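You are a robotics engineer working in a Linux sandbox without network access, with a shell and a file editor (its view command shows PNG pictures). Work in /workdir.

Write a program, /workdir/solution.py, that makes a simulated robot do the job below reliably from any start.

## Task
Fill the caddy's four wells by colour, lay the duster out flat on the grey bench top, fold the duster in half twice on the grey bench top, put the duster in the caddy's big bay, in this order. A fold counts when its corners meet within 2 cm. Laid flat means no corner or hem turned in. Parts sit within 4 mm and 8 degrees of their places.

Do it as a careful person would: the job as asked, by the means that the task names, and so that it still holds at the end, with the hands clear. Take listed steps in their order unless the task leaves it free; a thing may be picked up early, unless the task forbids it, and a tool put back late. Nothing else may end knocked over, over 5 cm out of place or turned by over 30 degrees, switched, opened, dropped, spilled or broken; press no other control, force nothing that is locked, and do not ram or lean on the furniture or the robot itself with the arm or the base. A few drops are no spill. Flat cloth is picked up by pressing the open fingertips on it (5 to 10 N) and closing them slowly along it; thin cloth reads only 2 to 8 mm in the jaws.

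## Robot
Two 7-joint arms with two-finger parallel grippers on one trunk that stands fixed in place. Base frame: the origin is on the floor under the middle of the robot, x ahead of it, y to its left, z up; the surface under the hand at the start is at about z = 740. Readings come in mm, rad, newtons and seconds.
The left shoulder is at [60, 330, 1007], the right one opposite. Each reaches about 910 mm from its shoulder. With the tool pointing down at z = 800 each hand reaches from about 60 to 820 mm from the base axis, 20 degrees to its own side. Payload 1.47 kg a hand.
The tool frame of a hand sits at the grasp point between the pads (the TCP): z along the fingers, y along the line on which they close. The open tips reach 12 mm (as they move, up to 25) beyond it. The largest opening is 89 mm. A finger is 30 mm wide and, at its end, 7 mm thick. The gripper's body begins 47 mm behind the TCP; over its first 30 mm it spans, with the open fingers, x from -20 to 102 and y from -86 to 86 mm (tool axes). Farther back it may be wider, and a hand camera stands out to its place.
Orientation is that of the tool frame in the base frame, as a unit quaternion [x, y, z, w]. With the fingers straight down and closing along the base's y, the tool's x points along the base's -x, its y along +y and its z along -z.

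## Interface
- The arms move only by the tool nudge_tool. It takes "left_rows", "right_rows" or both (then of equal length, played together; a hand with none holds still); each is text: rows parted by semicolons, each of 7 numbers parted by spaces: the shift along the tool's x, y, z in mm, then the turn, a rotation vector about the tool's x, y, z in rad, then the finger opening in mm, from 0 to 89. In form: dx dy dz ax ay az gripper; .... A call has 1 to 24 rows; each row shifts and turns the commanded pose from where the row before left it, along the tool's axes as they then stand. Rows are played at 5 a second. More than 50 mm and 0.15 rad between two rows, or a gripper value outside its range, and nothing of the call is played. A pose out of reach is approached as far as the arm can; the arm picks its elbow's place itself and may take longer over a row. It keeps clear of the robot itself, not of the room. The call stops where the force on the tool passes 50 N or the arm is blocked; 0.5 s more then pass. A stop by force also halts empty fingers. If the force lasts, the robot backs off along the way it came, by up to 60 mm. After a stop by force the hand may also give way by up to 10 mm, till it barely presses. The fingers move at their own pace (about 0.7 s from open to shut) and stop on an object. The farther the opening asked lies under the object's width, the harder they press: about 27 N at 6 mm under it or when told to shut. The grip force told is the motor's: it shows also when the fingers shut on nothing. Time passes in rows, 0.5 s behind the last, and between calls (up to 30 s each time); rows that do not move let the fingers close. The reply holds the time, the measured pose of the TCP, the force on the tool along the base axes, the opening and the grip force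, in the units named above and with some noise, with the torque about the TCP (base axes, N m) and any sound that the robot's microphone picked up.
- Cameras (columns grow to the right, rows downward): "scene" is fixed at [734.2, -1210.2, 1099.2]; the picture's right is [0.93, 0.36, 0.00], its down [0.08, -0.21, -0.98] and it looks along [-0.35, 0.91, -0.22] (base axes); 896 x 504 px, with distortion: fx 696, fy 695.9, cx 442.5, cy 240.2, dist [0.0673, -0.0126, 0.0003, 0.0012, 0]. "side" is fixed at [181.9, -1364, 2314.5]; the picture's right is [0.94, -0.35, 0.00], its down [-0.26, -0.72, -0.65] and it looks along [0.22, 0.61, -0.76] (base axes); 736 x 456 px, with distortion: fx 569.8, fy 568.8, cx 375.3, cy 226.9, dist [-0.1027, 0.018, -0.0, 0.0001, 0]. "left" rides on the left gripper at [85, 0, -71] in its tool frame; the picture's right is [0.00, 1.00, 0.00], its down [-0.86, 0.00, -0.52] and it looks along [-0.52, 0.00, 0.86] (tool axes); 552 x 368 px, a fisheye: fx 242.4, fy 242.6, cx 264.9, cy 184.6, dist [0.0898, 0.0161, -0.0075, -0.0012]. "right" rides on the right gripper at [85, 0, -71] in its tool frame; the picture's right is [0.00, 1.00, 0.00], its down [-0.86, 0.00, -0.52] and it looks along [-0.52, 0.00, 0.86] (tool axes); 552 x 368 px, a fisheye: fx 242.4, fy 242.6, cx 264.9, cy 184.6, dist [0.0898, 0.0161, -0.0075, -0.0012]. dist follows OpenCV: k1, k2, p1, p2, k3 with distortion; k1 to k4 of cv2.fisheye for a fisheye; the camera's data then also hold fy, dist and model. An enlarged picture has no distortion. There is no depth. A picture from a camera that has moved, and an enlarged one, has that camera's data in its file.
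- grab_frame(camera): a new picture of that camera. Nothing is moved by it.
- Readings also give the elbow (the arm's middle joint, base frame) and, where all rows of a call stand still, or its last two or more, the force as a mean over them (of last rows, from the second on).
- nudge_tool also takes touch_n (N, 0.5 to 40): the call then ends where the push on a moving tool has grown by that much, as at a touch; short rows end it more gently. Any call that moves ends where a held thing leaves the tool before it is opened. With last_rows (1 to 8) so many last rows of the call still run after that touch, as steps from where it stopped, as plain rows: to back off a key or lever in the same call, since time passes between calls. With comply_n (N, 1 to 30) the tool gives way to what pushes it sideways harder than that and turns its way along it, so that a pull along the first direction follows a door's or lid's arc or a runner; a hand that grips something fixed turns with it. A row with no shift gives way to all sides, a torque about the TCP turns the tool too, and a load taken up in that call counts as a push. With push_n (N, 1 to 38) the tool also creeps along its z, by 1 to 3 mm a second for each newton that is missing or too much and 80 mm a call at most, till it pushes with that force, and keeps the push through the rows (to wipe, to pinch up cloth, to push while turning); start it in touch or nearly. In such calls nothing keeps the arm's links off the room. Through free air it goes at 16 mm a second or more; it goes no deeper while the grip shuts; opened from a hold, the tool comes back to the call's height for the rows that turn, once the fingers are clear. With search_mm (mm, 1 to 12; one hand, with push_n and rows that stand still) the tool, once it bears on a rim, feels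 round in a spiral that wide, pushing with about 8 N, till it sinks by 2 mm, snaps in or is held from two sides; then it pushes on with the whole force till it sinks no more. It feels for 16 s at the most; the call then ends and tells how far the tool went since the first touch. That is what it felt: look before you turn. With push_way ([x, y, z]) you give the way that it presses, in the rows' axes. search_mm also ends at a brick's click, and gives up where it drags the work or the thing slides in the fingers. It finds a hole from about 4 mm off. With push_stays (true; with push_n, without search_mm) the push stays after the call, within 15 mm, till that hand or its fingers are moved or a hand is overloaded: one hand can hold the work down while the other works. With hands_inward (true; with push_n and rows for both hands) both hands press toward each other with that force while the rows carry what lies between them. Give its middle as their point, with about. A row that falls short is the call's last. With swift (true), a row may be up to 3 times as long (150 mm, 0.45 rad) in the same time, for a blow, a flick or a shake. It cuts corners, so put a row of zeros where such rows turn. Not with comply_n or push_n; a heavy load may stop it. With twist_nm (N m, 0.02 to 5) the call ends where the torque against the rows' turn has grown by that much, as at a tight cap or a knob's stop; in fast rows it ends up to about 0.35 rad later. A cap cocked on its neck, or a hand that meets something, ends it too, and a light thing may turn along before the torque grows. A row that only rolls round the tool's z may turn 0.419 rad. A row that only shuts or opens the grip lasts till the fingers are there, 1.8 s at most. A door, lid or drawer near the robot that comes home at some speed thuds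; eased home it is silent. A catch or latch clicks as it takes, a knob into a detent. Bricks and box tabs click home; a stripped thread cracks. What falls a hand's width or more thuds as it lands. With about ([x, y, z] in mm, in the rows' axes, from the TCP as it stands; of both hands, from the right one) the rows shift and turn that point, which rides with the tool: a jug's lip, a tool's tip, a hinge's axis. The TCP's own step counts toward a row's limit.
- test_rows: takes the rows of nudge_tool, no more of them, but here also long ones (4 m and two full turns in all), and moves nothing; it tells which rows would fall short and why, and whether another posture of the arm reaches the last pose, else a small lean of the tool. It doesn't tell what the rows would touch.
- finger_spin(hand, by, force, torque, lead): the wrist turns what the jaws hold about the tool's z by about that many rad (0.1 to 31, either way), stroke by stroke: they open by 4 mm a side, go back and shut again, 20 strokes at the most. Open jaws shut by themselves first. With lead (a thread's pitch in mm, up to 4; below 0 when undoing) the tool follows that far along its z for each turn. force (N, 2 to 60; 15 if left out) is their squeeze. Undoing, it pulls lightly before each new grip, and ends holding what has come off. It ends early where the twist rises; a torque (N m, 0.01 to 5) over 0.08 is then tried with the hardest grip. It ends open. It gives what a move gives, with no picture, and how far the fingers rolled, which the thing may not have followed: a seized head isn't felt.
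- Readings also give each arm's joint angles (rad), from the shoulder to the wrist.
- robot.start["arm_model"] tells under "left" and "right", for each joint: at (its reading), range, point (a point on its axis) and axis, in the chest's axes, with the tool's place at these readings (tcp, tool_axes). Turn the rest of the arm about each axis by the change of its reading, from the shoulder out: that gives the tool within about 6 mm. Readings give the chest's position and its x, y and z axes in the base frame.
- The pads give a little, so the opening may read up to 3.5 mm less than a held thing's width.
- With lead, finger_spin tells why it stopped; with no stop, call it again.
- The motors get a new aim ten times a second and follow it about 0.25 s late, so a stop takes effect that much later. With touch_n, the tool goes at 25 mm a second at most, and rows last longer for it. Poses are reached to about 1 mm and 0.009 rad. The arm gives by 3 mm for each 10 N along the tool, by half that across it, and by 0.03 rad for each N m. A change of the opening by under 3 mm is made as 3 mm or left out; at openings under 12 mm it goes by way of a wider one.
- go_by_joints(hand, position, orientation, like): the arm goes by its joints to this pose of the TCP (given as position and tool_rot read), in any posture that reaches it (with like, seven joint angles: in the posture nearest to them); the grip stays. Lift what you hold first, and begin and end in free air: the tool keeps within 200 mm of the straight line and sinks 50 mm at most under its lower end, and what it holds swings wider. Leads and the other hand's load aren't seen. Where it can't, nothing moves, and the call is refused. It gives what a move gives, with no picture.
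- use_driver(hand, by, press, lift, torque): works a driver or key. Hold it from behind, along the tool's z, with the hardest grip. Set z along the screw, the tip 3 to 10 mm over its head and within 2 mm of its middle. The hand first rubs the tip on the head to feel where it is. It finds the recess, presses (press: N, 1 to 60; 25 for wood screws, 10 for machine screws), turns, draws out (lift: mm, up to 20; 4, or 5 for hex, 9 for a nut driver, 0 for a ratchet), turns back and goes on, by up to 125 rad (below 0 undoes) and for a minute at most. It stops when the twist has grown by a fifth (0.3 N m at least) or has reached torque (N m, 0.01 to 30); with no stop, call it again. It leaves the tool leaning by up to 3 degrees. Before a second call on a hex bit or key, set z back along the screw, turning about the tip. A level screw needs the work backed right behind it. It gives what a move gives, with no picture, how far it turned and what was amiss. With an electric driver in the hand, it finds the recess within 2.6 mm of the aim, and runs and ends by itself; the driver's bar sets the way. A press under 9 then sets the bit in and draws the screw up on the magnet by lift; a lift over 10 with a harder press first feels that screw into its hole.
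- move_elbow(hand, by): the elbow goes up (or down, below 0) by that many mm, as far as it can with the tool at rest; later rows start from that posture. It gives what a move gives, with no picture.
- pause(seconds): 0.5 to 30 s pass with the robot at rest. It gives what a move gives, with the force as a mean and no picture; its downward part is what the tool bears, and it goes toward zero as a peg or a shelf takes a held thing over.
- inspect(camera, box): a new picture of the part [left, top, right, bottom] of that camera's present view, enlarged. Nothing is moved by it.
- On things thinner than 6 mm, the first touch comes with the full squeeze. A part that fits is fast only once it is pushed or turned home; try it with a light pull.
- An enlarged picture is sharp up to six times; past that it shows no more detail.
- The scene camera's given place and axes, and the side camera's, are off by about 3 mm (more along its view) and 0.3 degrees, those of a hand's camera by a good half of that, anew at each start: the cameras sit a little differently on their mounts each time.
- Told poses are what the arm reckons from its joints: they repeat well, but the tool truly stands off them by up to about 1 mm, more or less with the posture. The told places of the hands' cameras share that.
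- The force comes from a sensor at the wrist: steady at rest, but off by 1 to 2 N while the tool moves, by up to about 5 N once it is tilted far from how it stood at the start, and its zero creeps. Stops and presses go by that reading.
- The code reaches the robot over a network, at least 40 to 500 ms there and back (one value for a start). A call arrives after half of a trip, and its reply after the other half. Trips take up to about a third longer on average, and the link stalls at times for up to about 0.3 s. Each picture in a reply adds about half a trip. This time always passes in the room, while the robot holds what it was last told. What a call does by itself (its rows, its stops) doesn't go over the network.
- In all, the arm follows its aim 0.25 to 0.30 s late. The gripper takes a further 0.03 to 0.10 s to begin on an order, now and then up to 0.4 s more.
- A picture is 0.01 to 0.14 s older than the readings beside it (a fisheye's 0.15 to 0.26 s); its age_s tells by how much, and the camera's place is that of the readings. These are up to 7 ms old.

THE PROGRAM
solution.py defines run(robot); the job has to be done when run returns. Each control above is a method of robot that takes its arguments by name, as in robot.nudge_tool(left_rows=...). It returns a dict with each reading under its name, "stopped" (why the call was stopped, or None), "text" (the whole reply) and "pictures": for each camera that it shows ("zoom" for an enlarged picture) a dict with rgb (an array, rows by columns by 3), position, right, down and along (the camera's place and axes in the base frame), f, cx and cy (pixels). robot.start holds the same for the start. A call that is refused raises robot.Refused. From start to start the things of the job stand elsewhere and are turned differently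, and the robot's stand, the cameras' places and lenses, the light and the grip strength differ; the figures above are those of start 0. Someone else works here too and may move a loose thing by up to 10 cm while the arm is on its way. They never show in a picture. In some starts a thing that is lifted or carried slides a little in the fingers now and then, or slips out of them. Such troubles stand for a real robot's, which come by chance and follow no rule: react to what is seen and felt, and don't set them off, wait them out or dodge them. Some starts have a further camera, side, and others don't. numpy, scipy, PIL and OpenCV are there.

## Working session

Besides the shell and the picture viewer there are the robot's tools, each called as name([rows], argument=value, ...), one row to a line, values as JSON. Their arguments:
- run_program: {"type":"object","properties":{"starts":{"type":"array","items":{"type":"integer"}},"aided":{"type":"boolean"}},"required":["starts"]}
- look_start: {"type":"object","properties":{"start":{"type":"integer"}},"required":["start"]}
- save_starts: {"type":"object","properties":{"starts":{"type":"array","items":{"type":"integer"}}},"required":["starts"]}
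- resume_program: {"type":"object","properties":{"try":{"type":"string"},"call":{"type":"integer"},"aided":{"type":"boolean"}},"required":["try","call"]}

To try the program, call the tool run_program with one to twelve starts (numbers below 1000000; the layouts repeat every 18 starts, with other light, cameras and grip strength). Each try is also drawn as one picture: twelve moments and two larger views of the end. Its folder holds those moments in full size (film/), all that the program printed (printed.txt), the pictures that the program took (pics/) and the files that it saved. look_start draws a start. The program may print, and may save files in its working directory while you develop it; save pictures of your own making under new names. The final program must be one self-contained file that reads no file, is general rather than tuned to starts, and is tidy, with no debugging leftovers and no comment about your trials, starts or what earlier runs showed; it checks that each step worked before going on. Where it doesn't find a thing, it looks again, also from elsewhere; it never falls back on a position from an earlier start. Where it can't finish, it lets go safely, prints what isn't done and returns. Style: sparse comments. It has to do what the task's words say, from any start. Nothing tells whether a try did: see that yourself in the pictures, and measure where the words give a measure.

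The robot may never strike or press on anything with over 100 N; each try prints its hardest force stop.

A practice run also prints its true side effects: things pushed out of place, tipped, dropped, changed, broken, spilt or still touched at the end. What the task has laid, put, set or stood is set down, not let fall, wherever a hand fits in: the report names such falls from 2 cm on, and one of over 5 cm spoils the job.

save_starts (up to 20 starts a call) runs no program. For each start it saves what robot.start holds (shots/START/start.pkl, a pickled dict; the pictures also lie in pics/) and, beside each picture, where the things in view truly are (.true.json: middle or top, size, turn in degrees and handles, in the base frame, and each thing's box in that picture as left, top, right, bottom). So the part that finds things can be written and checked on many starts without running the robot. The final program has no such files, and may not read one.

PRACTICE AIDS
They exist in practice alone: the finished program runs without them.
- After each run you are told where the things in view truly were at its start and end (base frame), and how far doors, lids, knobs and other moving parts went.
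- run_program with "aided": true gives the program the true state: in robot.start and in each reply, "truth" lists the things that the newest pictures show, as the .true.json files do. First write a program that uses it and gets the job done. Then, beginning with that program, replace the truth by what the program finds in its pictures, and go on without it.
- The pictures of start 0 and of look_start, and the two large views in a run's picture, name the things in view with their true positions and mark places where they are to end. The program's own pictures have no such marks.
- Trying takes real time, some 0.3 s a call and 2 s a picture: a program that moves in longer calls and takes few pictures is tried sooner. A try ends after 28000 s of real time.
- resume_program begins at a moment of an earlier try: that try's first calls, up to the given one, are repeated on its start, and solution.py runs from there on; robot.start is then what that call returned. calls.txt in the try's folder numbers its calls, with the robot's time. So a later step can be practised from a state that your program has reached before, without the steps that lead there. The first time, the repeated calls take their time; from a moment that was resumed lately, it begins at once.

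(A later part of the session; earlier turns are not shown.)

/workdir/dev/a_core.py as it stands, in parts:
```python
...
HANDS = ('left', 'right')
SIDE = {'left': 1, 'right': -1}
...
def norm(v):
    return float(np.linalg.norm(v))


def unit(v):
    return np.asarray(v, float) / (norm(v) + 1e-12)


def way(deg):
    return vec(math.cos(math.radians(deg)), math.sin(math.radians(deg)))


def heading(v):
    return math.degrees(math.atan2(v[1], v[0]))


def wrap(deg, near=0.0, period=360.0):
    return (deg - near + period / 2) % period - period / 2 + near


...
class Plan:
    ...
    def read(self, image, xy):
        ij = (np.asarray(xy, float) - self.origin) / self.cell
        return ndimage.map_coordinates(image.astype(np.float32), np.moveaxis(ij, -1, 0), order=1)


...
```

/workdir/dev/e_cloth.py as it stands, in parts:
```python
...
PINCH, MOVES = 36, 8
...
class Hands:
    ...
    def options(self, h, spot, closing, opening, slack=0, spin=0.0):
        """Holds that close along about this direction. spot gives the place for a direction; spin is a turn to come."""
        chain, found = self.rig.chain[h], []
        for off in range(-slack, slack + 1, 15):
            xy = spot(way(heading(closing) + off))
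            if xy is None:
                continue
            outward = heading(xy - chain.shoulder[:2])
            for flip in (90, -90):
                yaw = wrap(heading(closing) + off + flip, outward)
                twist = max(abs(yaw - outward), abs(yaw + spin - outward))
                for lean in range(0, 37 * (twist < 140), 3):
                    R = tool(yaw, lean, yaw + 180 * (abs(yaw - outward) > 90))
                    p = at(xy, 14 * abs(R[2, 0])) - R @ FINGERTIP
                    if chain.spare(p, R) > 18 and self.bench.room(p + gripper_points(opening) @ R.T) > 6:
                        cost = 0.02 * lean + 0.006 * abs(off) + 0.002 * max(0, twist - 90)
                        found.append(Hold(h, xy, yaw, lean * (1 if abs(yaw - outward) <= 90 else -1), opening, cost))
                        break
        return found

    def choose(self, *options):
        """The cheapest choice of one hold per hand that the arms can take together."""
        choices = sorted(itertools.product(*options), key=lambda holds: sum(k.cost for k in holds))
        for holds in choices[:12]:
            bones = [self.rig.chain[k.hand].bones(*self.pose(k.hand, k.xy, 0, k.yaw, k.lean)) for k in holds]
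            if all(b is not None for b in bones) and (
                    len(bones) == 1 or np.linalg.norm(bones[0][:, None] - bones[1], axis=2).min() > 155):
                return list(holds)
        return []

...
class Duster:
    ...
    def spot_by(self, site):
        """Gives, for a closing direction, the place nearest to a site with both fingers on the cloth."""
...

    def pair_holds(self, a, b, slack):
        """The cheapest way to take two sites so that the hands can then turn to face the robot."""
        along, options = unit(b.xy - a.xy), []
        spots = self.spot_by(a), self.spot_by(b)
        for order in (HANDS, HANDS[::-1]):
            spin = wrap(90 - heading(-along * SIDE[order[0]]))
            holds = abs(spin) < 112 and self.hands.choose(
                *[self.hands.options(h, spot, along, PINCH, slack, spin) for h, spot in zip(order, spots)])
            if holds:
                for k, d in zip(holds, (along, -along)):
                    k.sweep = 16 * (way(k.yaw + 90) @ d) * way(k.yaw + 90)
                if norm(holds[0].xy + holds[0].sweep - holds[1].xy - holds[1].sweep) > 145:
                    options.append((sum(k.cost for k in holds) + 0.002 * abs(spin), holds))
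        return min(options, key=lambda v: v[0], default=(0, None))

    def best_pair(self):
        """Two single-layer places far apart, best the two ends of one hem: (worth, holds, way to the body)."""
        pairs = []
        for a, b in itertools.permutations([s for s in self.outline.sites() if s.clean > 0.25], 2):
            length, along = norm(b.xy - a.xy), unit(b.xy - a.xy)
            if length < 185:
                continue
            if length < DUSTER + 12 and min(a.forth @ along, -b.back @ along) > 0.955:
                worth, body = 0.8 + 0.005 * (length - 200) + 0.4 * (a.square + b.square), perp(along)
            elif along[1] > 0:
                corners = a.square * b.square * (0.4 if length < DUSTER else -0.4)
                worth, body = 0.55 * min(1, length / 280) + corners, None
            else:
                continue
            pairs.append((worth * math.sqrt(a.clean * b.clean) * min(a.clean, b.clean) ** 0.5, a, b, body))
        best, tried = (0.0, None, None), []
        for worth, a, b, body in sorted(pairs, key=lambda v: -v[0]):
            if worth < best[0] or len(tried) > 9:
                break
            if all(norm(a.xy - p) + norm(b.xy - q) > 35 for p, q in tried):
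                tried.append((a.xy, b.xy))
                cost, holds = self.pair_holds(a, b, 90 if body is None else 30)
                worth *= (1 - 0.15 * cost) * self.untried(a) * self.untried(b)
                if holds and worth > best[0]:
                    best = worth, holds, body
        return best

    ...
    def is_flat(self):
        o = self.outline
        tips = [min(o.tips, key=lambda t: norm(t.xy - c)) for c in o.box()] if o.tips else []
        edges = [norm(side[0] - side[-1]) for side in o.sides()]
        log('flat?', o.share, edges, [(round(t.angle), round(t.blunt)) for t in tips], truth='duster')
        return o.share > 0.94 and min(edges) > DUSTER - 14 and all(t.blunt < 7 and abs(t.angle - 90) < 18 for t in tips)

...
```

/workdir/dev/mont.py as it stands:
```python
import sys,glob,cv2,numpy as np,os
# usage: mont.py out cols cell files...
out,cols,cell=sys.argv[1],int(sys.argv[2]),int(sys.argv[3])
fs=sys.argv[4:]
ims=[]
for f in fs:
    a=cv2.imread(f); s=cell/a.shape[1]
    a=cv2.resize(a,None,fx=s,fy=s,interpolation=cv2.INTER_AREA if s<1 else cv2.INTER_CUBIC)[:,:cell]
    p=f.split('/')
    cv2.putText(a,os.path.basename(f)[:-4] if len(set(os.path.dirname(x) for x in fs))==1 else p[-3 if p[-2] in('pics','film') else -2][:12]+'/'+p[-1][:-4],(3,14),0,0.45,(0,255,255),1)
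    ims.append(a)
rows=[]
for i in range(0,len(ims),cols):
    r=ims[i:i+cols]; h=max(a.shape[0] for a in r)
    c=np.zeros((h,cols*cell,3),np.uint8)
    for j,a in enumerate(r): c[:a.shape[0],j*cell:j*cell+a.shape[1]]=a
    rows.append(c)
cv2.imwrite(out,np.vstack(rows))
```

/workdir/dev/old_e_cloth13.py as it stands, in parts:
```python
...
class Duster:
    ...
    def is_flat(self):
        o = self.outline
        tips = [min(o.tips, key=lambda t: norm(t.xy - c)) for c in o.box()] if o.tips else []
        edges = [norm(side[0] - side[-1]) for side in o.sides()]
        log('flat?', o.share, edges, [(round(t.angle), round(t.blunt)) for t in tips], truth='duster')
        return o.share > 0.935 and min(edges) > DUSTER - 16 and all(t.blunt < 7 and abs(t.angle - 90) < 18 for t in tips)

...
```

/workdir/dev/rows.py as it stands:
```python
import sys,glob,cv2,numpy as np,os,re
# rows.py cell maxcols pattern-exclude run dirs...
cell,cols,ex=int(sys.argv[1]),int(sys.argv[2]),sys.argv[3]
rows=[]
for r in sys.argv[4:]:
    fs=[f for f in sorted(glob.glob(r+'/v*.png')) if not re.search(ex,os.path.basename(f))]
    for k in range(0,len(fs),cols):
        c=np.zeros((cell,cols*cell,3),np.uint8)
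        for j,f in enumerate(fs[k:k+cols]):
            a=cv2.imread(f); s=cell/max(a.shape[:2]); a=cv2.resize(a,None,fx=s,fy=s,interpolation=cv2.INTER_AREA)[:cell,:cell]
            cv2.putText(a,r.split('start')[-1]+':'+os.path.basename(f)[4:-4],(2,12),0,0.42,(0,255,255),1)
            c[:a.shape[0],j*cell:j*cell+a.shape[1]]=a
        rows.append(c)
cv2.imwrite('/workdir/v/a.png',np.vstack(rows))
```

View /workdir/v/a.png

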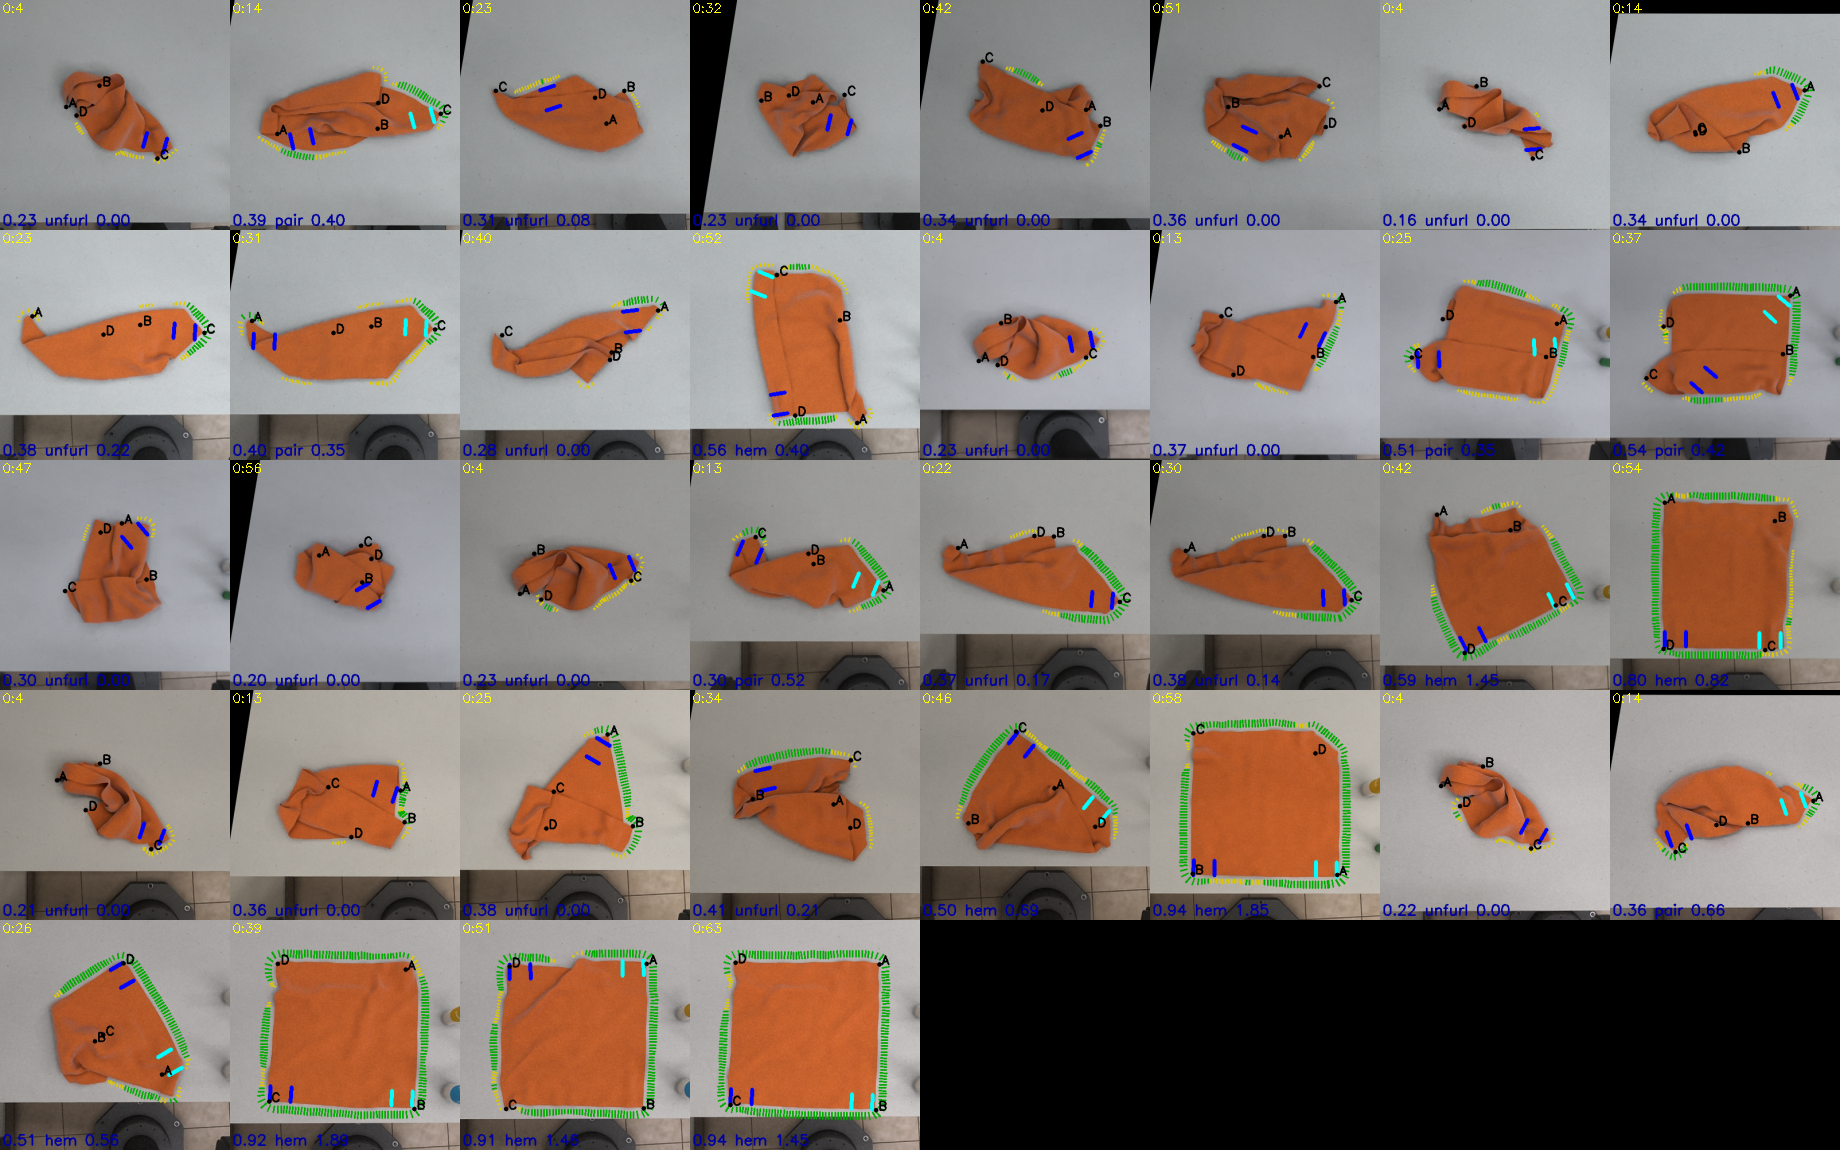

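```bash
cd /workdir/dev; python3 - <<'E'
s=open('e_cloth.py').read()
s=s.replace('''        choices = sorted(itertools.product(*options), key=lambda holds: sum(k.cost for k in holds))
        for holds in choices[:12]:
''','''        choices = [holds for holds in itertools.product(*options)
                   if len(holds) == 1 or norm(holds[0].xy + holds[0].sweep - holds[1].xy - holds[1].sweep) > 145]
        for holds in sorted(choices, key=lambda holds: sum(k.cost for k in holds))[:12]:
''')
a=s.index("    def pair_holds("); b=s.index("    def best_pair(")
s=s[:a]+'''    def pair_holds(self, a, b):
        """The cheapest way to take two sites so that the hands can then turn to face the robot."""
        along, plans = unit(b.xy - a.xy), []
        spots = self.spot_by(a), self.spot_by(b)
        for order in (HANDS, HANDS[::-1]):
            spin = wrap(90 - heading(-along * SIDE[order[0]]))
            if abs(spin) > 112:
                continue
            options = [self.hands.options(h, spot, along, PINCH, 90, spin) for h, spot in zip(order, spots)]
            for holds, inward in zip(options, (along, -along)):
                for k in holds:
                    k.sweep = 16 * (way(k.yaw + 90) @ inward) * way(k.yaw + 90)
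            holds = self.hands.choose(*options)
            if holds:
                plans.append((sum(k.cost for k in holds) + 0.002 * abs(spin), holds))
        return min(plans, key=lambda v: v[0], default=(0, None))

'''+s[b:]
s=s.replace("self.pair_holds(a, b, 90 if body is None else 30)","self.pair_holds(a, b)")
s=s.replace("if length < 185:","if length < 170:").replace("o.share > 0.94 and","o.share > 0.935 and")
s=s.replace("cost = 0.02 * lean + 0.006 * abs(off) + 0.002 * max(0, twist - 90)","cost = 0.015 * lean + 0.012 * abs(off) + 0.002 * max(0, twist - 90)")
open('e_cloth.py','w').write(s)
E
./mk.sh a_core.py dbg.py b_see.py c_wells.py d_outline.py e_cloth.py m2.py && python3 t6.py 008:11 008:9 && grep -v flat /tmp/t6start0/log.txt
```

```text
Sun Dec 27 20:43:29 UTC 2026
0.1/0.2 0.1/0.2 0.1/0.6 0.1/0.3 0.1/0.0 0.1/0.1 0.1/0.2 0.1/0.0 0.1/0.1 0.1/0.1 0.1/0.2 0.1/0.2 [4 0s 0w] >> unfurl 0.00
[13 0s 1w] >> unfurl 0.00
[25 0s 1w] >> unfurl 0.00
[34 0s 2w] >> unfurl 0.21
[46 0s 2w] >> hem 0.69
[58 0s 2w] >> hem 1.85
[4 0s 3w] >> unfurl 0.00
[14 0s 3w] >> pair 0.66
[26 0s 3w] >> hem 0.56
[39 0s 3w] >> hem 1.89
[51 0s 3w] >> hem 1.46
[63 0s 4w] >> hem 1.45
```

run_program(starts=[0,3,9,10,11,12,13,15], aided=true)

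```text
start 0: the program ran to its end; ended at 287 s after 100 calls; force stops 0; side effects: none; picture: runs/014_start0/film.png
truly, at the start (base frame, mm): screen spray middle [337.0, -456.0, 800.0], turned 122.0 degrees; swab tube middle [368.0, -121.0, 789.0], turned -180.0 degrees; dust brush middle [317.0, -123.0, 790.0], turned -99.0 degrees; polish jar middle [344.0, -540.0, 768.0], turned 64.0 degrees; duster middle [518.0, 184.0, 758.0], its own corners [[518.0, 269.0, 756.0], [561.0, 202.0, 741.0], [414.0, 86.0, 741.0], [501.0, 249.0, 751.0]], 25% lying open; grey bench top top [635.0, -30.0, 740.0], turned -90.0 degrees; caddy's big bay top [488.0, -375.0, 744.0], turned -90.0 degrees; cleaning caddy middle [520.0, -375.0, 755.0], turned -90.0 degrees; scrap tray middle [475.0, -748.0, 752.0], turned 0.0 degrees
truly, at the end (base frame, mm): screen spray middle [337.0, -456.0, 800.0], turned 122.0 degrees; swab tube middle [368.0, -121.0, 789.0], turned -180.0 degrees; dust brush middle [317.0, -123.0, 790.0], turned -99.0 degrees; polish jar middle [344.0, -540.0, 768.0], turned 64.0 degrees; duster middle [561.0, 124.0, 742.0], its own corners [[706.0, -23.0, 741.0], [672.0, 237.0, 741.0], [411.0, 263.0, 742.0], [417.0, -24.0, 741.0]], 97% lying open; grey bench top top [635.0, -30.0, 740.0], turned -90.0 degrees; caddy's big bay top [488.0, -375.0, 744.0], turned -90.0 degrees; cleaning caddy middle [520.0, -375.0, 755.0], turned -90.0 degrees

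start 3: the program ran to its end; ended at 324 s after 110 calls; force stops 0; side effects: none; picture: runs/014_start3/film.png
truly, at the start (base frame, mm): screen spray middle [540.0, -475.0, 800.0], turned -111.0 degrees; swab tube middle [541.0, -168.0, 789.0], turned 96.0 degrees; dust brush middle [439.0, -160.0, 790.0], turned -111.0 degrees; polish jar middle [446.0, -286.0, 768.0], turned -95.0 degrees; duster middle [620.0, 327.0, 763.0], its own corners [[626.0, 426.0, 746.0], [672.0, 351.0, 743.0], [528.0, 239.0, 741.0], [592.0, 375.0, 781.0]], 17% lying open; grey bench top top [735.0, 20.0, 740.0], turned -90.0 degrees; caddy's big bay top [588.0, -325.0, 744.0], turned -90.0 degrees; cleaning caddy middle [620.0, -325.0, 755.0], turned -90.0 degrees
truly, at the end (base frame, mm): screen spray middle [540.0, -475.0, 800.0], turned -111.0 degrees; swab tube middle [541.0, -168.0, 789.0], turned 96.0 degrees; dust brush middle [439.0, -160.0, 790.0], turned -111.0 degrees; polish jar middle [446.0, -286.0, 768.0], turned -95.0 degrees; duster middle [520.0, 254.0, 756.0], its own corners [[533.0, 131.0, 743.0], [529.0, 323.0, 781.0], [498.0, 176.0, 741.0], [528.0, 337.0, 768.0]], 22% lying open; grey bench top top [735.0, 20.0, 740.0], turned -90.0 degrees; caddy's big bay top [588.0, -325.0, 744.0], turned -90.0 degrees; cleaning caddy middle [620.0, -325.0, 755.0], turned -90.0 degrees

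start 9: the program ran to its end; ended at 313 s after 110 calls; force stops 0; side effects: none; picture: runs/014_start9/film.png
truly, at the start (base frame, mm): screen spray middle [447.0, -119.0, 800.0], turned 83.0 degrees; swab tube middle [594.0, -116.0, 789.0], turned 49.0 degrees; dust brush middle [509.0, -175.0, 790.0], turned -83.0 degrees; polish jar middle [435.0, -305.0, 768.0], turned 42.0 degrees; duster middle [614.0, 326.0, 761.0], its own corners [[638.0, 425.0, 741.0], [677.0, 342.0, 750.0], [513.0, 245.0, 741.0], [598.0, 388.0, 741.0]], 24% lying open; grey bench top top [735.0, 20.0, 740.0], turned -90.0 degrees; caddy's big bay top [588.0, -325.0, 744.0], turned -90.0 degrees; cleaning caddy middle [620.0, -325.0, 755.0], turned -90.0 degrees
truly, at the end (base frame, mm): screen spray middle [447.0, -119.0, 800.0], turned 83.0 degrees; swab tube middle [594.0, -116.0, 789.0], turned 49.0 degrees; dust brush middle [509.0, -175.0, 790.0], turned -83.0 degrees; polish jar middle [435.0, -305.0, 768.0], turned 42.0 degrees; duster middle [559.0, 132.0, 743.0], its own corners [[415.0, 280.0, 741.0], [657.0, 232.0, 747.0], [643.0, -3.0, 744.0], [418.0, -14.0, 744.0]], 92% lying open; grey bench top top [735.0, 20.0, 740.0], turned -90.0 degrees; caddy's big bay top [588.0, -325.0, 744.0], turned -90.0 degrees; cleaning caddy middle [620.0, -325.0, 755.0], turned -90.0 degrees

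start 10: the program ran to its end; ended at 279 s after 101 calls; force stops 0; side effects: none; picture: runs/014_start10/film.png
truly, at the start (base frame, mm): screen spray middle [465.0, -185.0, 800.0], turned 169.0 degrees; swab tube middle [502.0, -354.0, 789.0], turned -119.0 degrees; dust brush middle [549.0, -124.0, 790.0], turned -59.0 degrees; polish jar middle [514.0, -554.0, 768.0], turned -10.0 degrees; duster middle [594.0, 250.0, 761.0], its own corners [[607.0, 351.0, 741.0], [644.0, 279.0, 748.0], [522.0, 130.0, 741.0], [567.0, 310.0, 741.0]], 25% lying open; grey bench top top [785.0, -30.0, 740.0], turned -90.0 degrees; caddy's big bay top [638.0, -375.0, 744.0], turned -90.0 degrees
truly, at the end (base frame, mm): screen spray middle [465.0, -185.0, 800.0], turned 169.0 degrees; swab tube middle [502.0, -354.0, 789.0], turned -119.0 degrees; dust brush middle [549.0, -124.0, 790.0], turned -59.0 degrees; polish jar middle [514.0, -554.0, 768.0], turned -10.0 degrees; duster middle [563.0, 267.0, 751.0], its own corners [[600.0, 144.0, 745.0], [633.0, 320.0, 761.0], [537.0, 230.0, 744.0], [537.0, 155.0, 742.0]], 32% lying open; grey bench top top [785.0, -30.0, 740.0], turned -90.0 degrees; caddy's big bay top [638.0, -375.0, 744.0], turned -90.0 degrees; cleaning caddy middle [670.0, -375.0, 755.0], turned -90.0 degrees

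start 11: the program ran to its end; ended at 278 s after 104 calls; force stops 0; side effects: none; picture: runs/014_start11/film.png
truly, at the start (base frame, mm): screen spray middle [487.0, -485.0, 800.0], turned -165.0 degrees; swab tube middle [643.0, -188.0, 789.0], turned 140.0 degrees; dust brush middle [526.0, -213.0, 790.0], turned -86.0 degrees; polish jar middle [479.0, -413.0, 768.0], turned 139.0 degrees; duster middle [584.0, 215.0, 759.0], its own corners [[616.0, 315.0, 741.0], [649.0, 229.0, 750.0], [478.0, 126.0, 741.0], [556.0, 257.0, 741.0]], 23% lying open; grey bench top top [785.0, -30.0, 740.0], turned -90.0 degrees; caddy's big bay top [639.0, -375.0, 744.0], turned -90.0 degrees
truly, at the end (base frame, mm): screen spray middle [487.0, -485.0, 800.0], turned -165.0 degrees; swab tube middle [640.0, -191.0, 789.0], turned 140.0 degrees; dust brush middle [526.0, -213.0, 790.0], turned -86.0 degrees; polish jar middle [479.0, -413.0, 768.0], turned 139.0 degrees; duster middle [611.0, 62.0, 742.0], its own corners [[465.0, 209.0, 741.0], [736.0, 184.0, 770.0], [756.0, -86.0, 742.0], [466.0, -81.0, 741.0]], 99% lying open; grey bench top top [785.0, -30.0, 740.0], turned -90.0 degrees; caddy's big bay top [639.0, -375.0, 744.0], turned -90.0 degrees; cleaning caddy middle [670.0, -375.0, 755.0], turned -90.0 degrees

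start 12: the program ran to its end; ended at 292 s after 108 calls; force stops 0; side effects: none; picture: runs/014_start12/film.png
truly, at the start (base frame, mm): screen spray middle [345.0, -435.0, 800.0], turned 48.0 degrees; swab tube middle [496.0, -212.0, 789.0], turned 26.0 degrees; dust brush middle [439.0, -211.0, 790.0], turned -104.0 degrees; polish jar middle [330.0, -308.0, 768.0], turned -120.0 degrees; duster middle [422.0, 200.0, 760.0], its own corners [[383.0, 289.0, 742.0], [459.0, 245.0, 747.0], [390.0, 74.0, 741.0], [375.0, 252.0, 750.0]], 25% lying open; grey bench top top [635.0, -30.0, 740.0], turned -90.0 degrees; caddy's big bay top [488.0, -375.0, 744.0], turned -90.0 degrees; cleaning caddy middle [520.0, -375.0, 755.0], turned -90.0 degrees
truly, at the end (base frame, mm): screen spray middle [345.0, -435.0, 800.0], turned 48.0 degrees; swab tube middle [496.0, -212.0, 789.0], turned 26.0 degrees; dust brush middle [439.0, -211.0, 790.0], turned -104.0 degrees; polish jar middle [330.0, -308.0, 768.0], turned -120.0 degrees; duster middle [581.0, 39.0, 743.0], its own corners [[723.0, -109.0, 741.0], [493.0, -93.0, 741.0], [518.0, 177.0, 741.0], [723.0, 184.0, 742.0]], 89% lying open; grey bench top top [635.0, -30.0, 740.0], turned -90.0 degrees; caddy's big bay top [488.0, -375.0, 744.0], turned -90.0 degrees; cleaning caddy middle [520.0, -375.0, 755.0], turned -90.0 degrees

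start 13: the program ran to its end; ended at 287 s after 101 calls; force stops 0; side effects: none; picture: runs/014_start13/film.png
truly, at the start (base frame, mm): screen spray middle [589.0, -520.0, 800.0], turned 28.0 degrees; swab tube middle [632.0, -117.0, 789.0], turned -12.0 degrees; dust brush middle [565.0, -237.0, 790.0], turned -67.0 degrees; polish jar middle [535.0, -336.0, 768.0], turned -91.0 degrees; duster middle [706.0, 189.0, 761.0], its own corners [[664.0, 274.0, 741.0], [744.0, 245.0, 750.0], [690.0, 51.0, 741.0], [653.0, 231.0, 741.0]], 25% lying open; grey bench top top [835.0, -30.0, 740.0], turned -90.0 degrees; caddy's big bay top [688.0, -375.0, 744.0], turned -90.0 degrees
truly, at the end (base frame, mm): screen spray middle [589.0, -520.0, 800.0], turned 28.0 degrees; swab tube middle [654.0, -83.0, 753.0], turned -14.0 degrees; dust brush middle [565.0, -237.0, 790.0], turned -67.0 degrees; polish jar middle [535.0, -336.0, 768.0], turned -91.0 degrees; duster middle [598.0, 297.0, 750.0], its own corners [[680.0, 349.0, 741.0], [585.0, 245.0, 743.0], [674.0, 123.0, 750.0], [540.0, 266.0, 794.0]], 33% lying open; grey bench top top [835.0, -30.0, 740.0], turned -90.0 degrees; caddy's big bay top [688.0, -375.0, 744.0], turned -90.0 degrees

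start 15: the program ran to its end; ended at 306 s after 109 calls; force stops 0; side effects: none; picture: runs/014_start15/film.png
truly, at the start (base frame, mm): screen spray middle [488.0, -541.0, 800.0], turned 26.0 degrees; swab tube middle [562.0, -182.0, 789.0], turned -115.0 degrees; dust brush middle [593.0, -109.0, 790.0], turned -73.0 degrees; polish jar middle [537.0, -101.0, 768.0], turned 7.0 degrees; duster middle [681.0, 301.0, 763.0], its own corners [[687.0, 413.0, 745.0], [737.0, 333.0, 745.0], [617.0, 189.0, 741.0], [641.0, 355.0, 741.0]], 25% lying open; grey bench top top [785.0, 20.0, 740.0], turned -90.0 degrees; caddy's big bay top [638.0, -325.0, 744.0], turned -90.0 degrees; cleaning caddy middle [670.0, -325.0, 755.0], turned -90.0 degrees
truly, at the end (base frame, mm): screen spray middle [488.0, -541.0, 800.0], turned 26.0 degrees; swab tube middle [562.0, -182.0, 789.0], turned -115.0 degrees; dust brush middle [593.0, -109.0, 790.0], turned -73.0 degrees; polish jar middle [537.0, -101.0, 768.0], turned 7.0 degrees; duster middle [608.0, 146.0, 742.0], its own corners [[751.0, -4.0, 741.0], [748.0, 286.0, 748.0], [462.0, 297.0, 741.0], [461.0, 4.0, 741.0]], 98% lying open; grey bench top top [785.0, 20.0, 740.0], turned -90.0 degrees; caddy's big bay top [638.0, -325.0, 744.0], turned -90.0 degrees
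```

```bash
cd /workdir; python3 dev/rows.py 170 12 hang runs/014_start{0,3,9,10,11,12,13,15}; cat runs/014_start*/log.txt | grep -E "taut" | cut -c1-170 | head -24; cat runs/014_start*/log.txt | grep -E "straighten|elbow|failed|!" | cut -c1-220 | head -30
```

```text
[43 129s 460w] taut 30 13.5 153.6 stopped in row 7 (left hand): the force on the too [-0.2 -2.  -0.2] [0.  1.6 0.1] 3.00 3.00
[56 167s 585w] taut 30 21.7 220.4 stopped in row 9 (left hand): the force on the too [-0.2 -2.6  0. ] [0.1 2.1 0.1] 1.90 3.00
[70 205s 696w] taut 30 6.91 180.1 stopped in row 5 (left hand): the force on the too [-0.1 -1.9  0. ] [0.2 1.4 0. ] 3.00 3.00
[82 237s 804w] taut 30 5.51 208.9 stopped in row 4 (left hand): the force on the too [-0.3 -2.2  0.1] [0.1 1.6 0. ] 3.00 3.00
[94 272s 916w] taut 30 17.5 223.7 stopped in row 8 (left hand): the force on the too [-0.3 -2.3  0.4] [0.1 1.6 0.1] 2.20 3.00
[34 91s 349w] taut 30 15.0 165.0 stopped in row 7 (left hand): the force on the too [ 0.1 -1.6  0. ] [-0.3  2.4 -1. ] 2.90 2.90
[46 126s 467w] taut 30 9.93 150.1 stopped in row 6 (left hand): the force on the too [-0.1 -1.8  0.3] [-0.5  2.5 -0.8] 2.40 3.30
[58 161s 603w] taut 177.6 51.9 249.3 stopped in row 17 (left hand): the force on the to [-0.1 -2.2 -0.3] [-0.1  2.2 -0.2] 2.40 2.90
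[70 195s 730w] taut 30 15.9 161.4 stopped in row 7 (left hand): the force on the too [-0.6 -1.   0.1] [ 0.5  1.8 -0.4] 2.90 3.30
[83 228s 846w] taut 30 8.18 161.5 stopped in row 5 (left hand): the force on the too [-0.2 -1.6  0. ] [ 0.3  1.8 -0.7] 4.40 2.40
[86 226s 651w] taut 154.5 8.18 228.6 stopped in row 5 (left hand): the force on the too [-0.4 -2.9  0. ] [ 0.   2.7 -0.5] 2.40 3.10
[98 262s 759w] taut 30 4.24 209.9 stopped in row 4 (left hand): the force on the too [-0.2 -2.6 -0.5] [-0.4  2.3 -0.5] 2.70 2.40
[18 58s 270w] taut 157.6 34.6 252.0 stopped in row 13 (left hand): the force on the to [-0.1 -2.9 -0.1] [-0.1  3.1 -0.2] 1.90 2.50
[42 118s 460w] taut 30 21.7 162.6 stopped in row 9 (left hand): the force on the too [ 0.2 -2.  -0.2] [ 0.1  1.7 -0.2] 2.50 2.50
[54 150s 578w] taut 30 4.47 208.4 stopped in row 4 (left hand): the force on the too [ 0.  -1.6  0. ] [-0.3  1.3 -0.4] 2.50 2.50
[66 181s 679w] taut 30 7.62 212.2 stopped in row 5 (left hand): the force on the too [-0.1 -2.2 -0.4] [-0.1  1.8 -0.4] 2.50 2.50
[78 214s 780w] taut 30 4.83 210.4 stopped in row 4 (left hand): the force on the too [-0.1 -2.1 -0.2] [ 0.   1.9 -0.3] 2.50 2.50
[90 246s 883w] taut 30 6.91 211.4 stopped in row 5 (left hand): the force on the too [-0.1 -1.8  0. ] [ 0.1  1.5 -0.3] 2.50 3.10
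[102 277s 987w] taut 30 3.83 209.3 stopped in row 4 (left hand): the force on the too [ 0.1 -2.   0. ] [-0.2  2.  -0.3] 3.10 2.50
[24 74s 282w] taut 191.6 184.3 367.7 stopped in row 7 (left hand): the force on the too [-0.3 -4.6 -0.6] [-0.1  4.2  0.2] 3.10 1.60
[17 53s 245w] taut 115.7 65.2 324.5 stopped in row 22 (left hand): the force on the to [ 0.2 -2.5 -0.3] [0.  2.8 0.3] 1.10 1.50
[31 99s 393w] taut 201.2 111.1 284.9 stopped in row 10 (left hand): the force on the to [ 0.5 -2.2 -0.4] [-1.1  3.2  0.3] 1.10 2.20
[43 133s 513w] taut 30 8.31 211.6 stopped in row 5 (left hand): the force on the too [ 0.3 -1.4  0. ] [-0.2  1.5  0.4] 2.20 2.20
[55 166s 611w] taut 30 8.13 210.8 stopped in row 5 (left hand): the force on the too [ 0.2 -1.9 -0.1] [-0.4  2.   0.5] 2.20 2.20
[11 36s 107w] straighten left (-87.1 273.9 1260.0) [ -43.6  389.7 1279.4] (-0.20 -0.71 0.50 2.25 0.26 1.23 0.19)
[61 184s 636w] straighten left (-18.0 248.1 1282.0) [  25.3  351.1 1301.8] (-0.47 -0.50 0.79 2.04 0.27 1.17 0.23)
[62 186s 639w] straighten right (-99.9 -408.0 1245.0) [ -89.1 -293.5 1261.9] (0.33 -0.80 -0.41 2.45 -0.33 1.13 0.08)
[9 24s 89w] carry failed None (0.90)
[26 70s 279w] straighten left (-26.0 234.0 1275.3) [   2.1  353.8 1298.1] (-0.57 -0.57 0.72 2.10 0.35 1.18 0.04)
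[75 210s 785w] straighten right (-98.0 -406.9 1247.1) [ -86.4 -293.5 1263.7] (0.33 -0.79 -0.41 2.44 -0.31 1.15 0.08)
[9 28s 91w] carry failed None (0.70)
[19 44s 131w]    ! nudge_tool left hand out of reach, approached as far as the arm can: row 14 (row 14: the arm would meet the other arm; short by 33.0 mm and 0.017 rad)
[20 49s 135w]    ! nudge_tool left hand out of reach, approached as far as the arm can: row 3 (row 3: the arm would meet the other arm; short by 4.0 mm and 0.0 rad)
[21 51s 137w]    ! nudge_tool left hand out of reach, approached as far as the arm can: row 1 (row 1: the arm would meet the other arm; short by 4.0 mm and 0.0 rad)
[29 67s 163w]    ! nudge_tool left hand out of reach, approached as far as the arm can: row 11 (row 11: the arm would meet the other arm; short by 19.0 mm and 0.052 rad)
[30 72s 166w]    ! nudge_tool left hand out of reach, approached as far as the arm can: row 2 (row 2: the arm would meet the other arm; short by 4.0 mm and 0.0 rad)
[35 81s 177w]    ! nudge_tool left hand out of reach, approached as far as the arm can: row 2 (row 2: the arm would meet the other arm; short by 4.0 mm and 0.052 rad)
[39 86s 190w]    ! nudge_tool left hand out of reach, approached as far as the arm can: row 11 (row 11: the arm would meet the other arm; short by 25.0 mm and 0.017 rad)
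[40 90s 192w]    ! nudge_tool left hand out of reach, approached as far as the arm can: row 1 (row 1: the arm would meet the other arm; short by 3.0 mm and 0.0 rad)
[44 94s 197w]    ! nudge_tool left hand out of reach, approached as far as the arm can: row 1 (row 1: the arm would meet the robot's body; short by 0.0 mm and 0.0 rad)
[53 116s 278w]    ! nudge_tool left hand out of reach, approached as far as the arm can: row 21 (row 21: the arm would meet the other arm; short by 10.0 mm and 0.105 rad)
[71 175s 464w] straighten left (-16.0 242.0 1281.0) [  24.6  350.  1301.8] (-0.53 -0.51 0.80 2.04 0.30 1.18 0.19)
[3 9s 12w] straighten left (-156.1 294.0 1208.1) [-100.5  437.2 1233.6] (-0.08 -0.99 0.38 2.40 0.26 1.38 0.18)
[23 76s 337w] straighten right (-6.10 -143.2 1229.1) [ -84.9 -293.7 1264.5] (-1.09 -0.88 0.56 2.40 0.63 1.31 -0.76)
[47 145s 566w] carry failed None (0.80)
[66 193s 683w] carry failed None (0.80)
[99 285s 1022w] straighten left (24.0 201.0 1273.0) [  43.4  335.8 1304.1] (-0.96 -0.54 0.99 1.95 0.47 1.20 -0.08)
[22 70s 306w] straighten right (-81.0 -495.9 1209.7) [ -86.1 -293.4 1263.6] (-2.42 0.96 2.51 2.41 -0.61 1.28 0.33)
[108 322s 1308w] straighten left (-60.0 259.9 1270.0) [ -14.4  374.  1291.8] (-0.30 -0.62 0.61 2.16 0.28 1.20 0.20)
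[22 78s 328w] straighten right (-81.0 -494.1 1210.9) [ -86.5 -293.9 1263.7] (-2.42 0.95 2.52 2.41 -0.60 1.29 0.33)
[48 150s 549w] straighten right (-81.1 -486.1 1217.0) [ -83.9 -294.9 1265.3] (0.69 -0.93 -0.62 2.40 -0.57 1.27 0.30)
```

View /workdir/v/a.png

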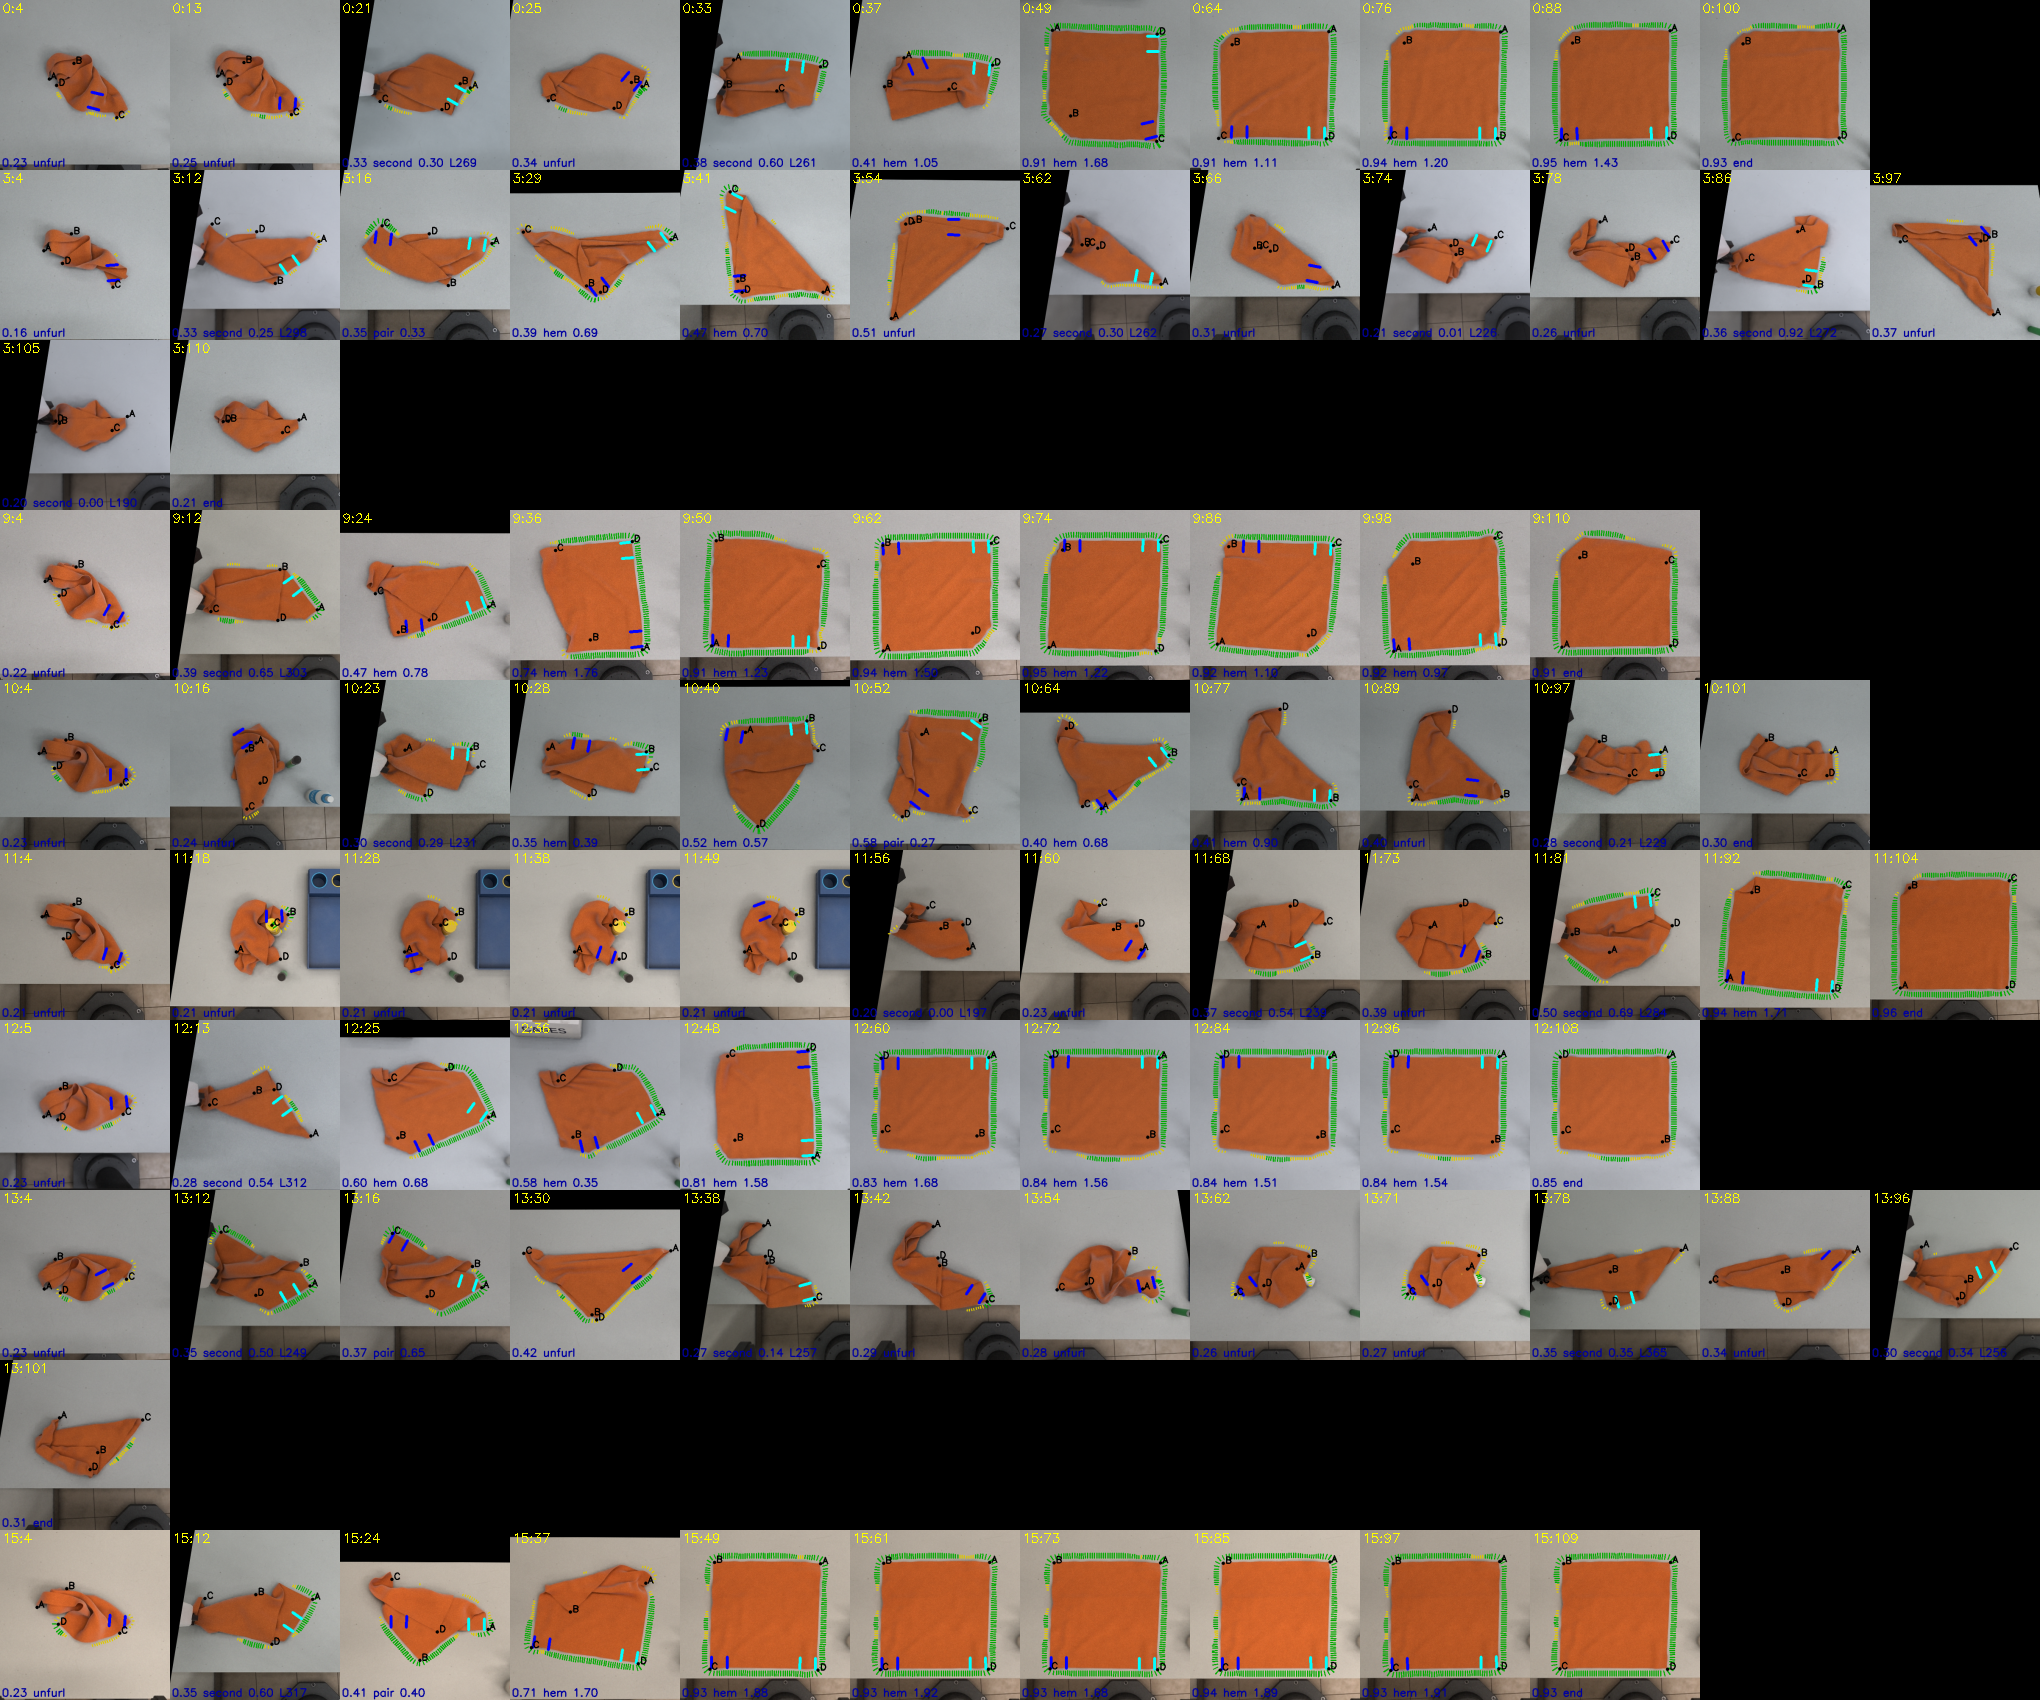

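```bash
cd /workdir; ls runs/014_start12/film; python3 dev/mont.py v/a.png 4 480 $(ls runs/014_start12/film/*.png | sed -n '5,12p') $(ls runs/014_start0/film/*.png | sed -n '8,11p'); grep -E "flat\?" runs/014_start15/log.txt | cut -c1-200 | tail -6; grep -E "pinched|failed" runs/014_start{3,13}/log.txt | cut -d: -f2 | cut -c1-60 | tr '\n' ';'
```

```text
00_0s.png
01_24s.png
02_44s.png
03_66s.png
04_81s.png
05_100s.png
06_125s.png
07_149s.png
08_180s.png
09_212s.png
10_249s.png
11_292s.png
[37 116s 461w] flat? 0.71 (241.2 254.5 180.4 288.2) ((94 2) (81 8) (145 6) (88 1)) | TRUE 753,21,741 675,226,742 578,332,742 534,42,741 0.73
[49 150s 564w] flat? 0.93 (280.8 283.7 283.5 286.9) ((89 3) (96 3) (92 3) (87 3)) | TRUE 749,-8,741 752,280,748 463,293,741 461,-1,741 0.97
[61 181s 660w] flat? 0.93 (282.7 282.4 283.7 286.4) ((89 2) (95 4) (92 2) (89 3)) | TRUE 753,-4,741 750,284,748 462,293,741 463,0,741 0.98
[73 212s 761w] flat? 0.93 (281.9 283.8 280.7 286.4) ((89 4) (96 2) (91 4) (89 2)) | TRUE 752,-6,741 752,283,748 465,295,741 463,2,741 0.98
[85 243s 862w] flat? 0.94 (282.2 282.7 284.4 287.6) ((89 2) (89 3) (94 4) (91 4)) | TRUE 754,-4,741 750,285,748 461,293,741 464,-1,741 1.0
[97 275s 959w] flat? 0.93 (282.7 282.4 285.4 286.1) ((91 3) (96 3) (93 4) (87 3)) | TRUE 753,-1,741 748,288,748 458,294,741 462,1,741 0.99
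[7 19s 61w] pinched (3.20);[20 52s 217w] pinched (2.40 2.40);[33 94s 370w] pinched (3.60 4.00);[45 127s 498w] pinched (3.20 4.40);[57 167s 646w] pinched (5.20);[69 202s 784w] pinched (5.20);[81 236s 932w] pinched (4.80);[89 264s 1055w] pinched (3.60);[100 302s 1224w] pinched (3.60);[7 23s 78w] pinched (2.70);[20 56s 211w] pinched (1.60 2.70);[33 105s 378w] pinched (6.60);[45 138s 521w] pinched (3.90);[47 145s 566w] carry failed None (0.80);[57 165s 612w] pinched (0.00);[65 188s 674w] pinched (1.20);[66 193s 683w] carry failed None (0.80);[74 215s 748w] pinched (2.30);[81 238s 843w] pinched (0.00);[91 264s 934w] pinched (3.90);
```

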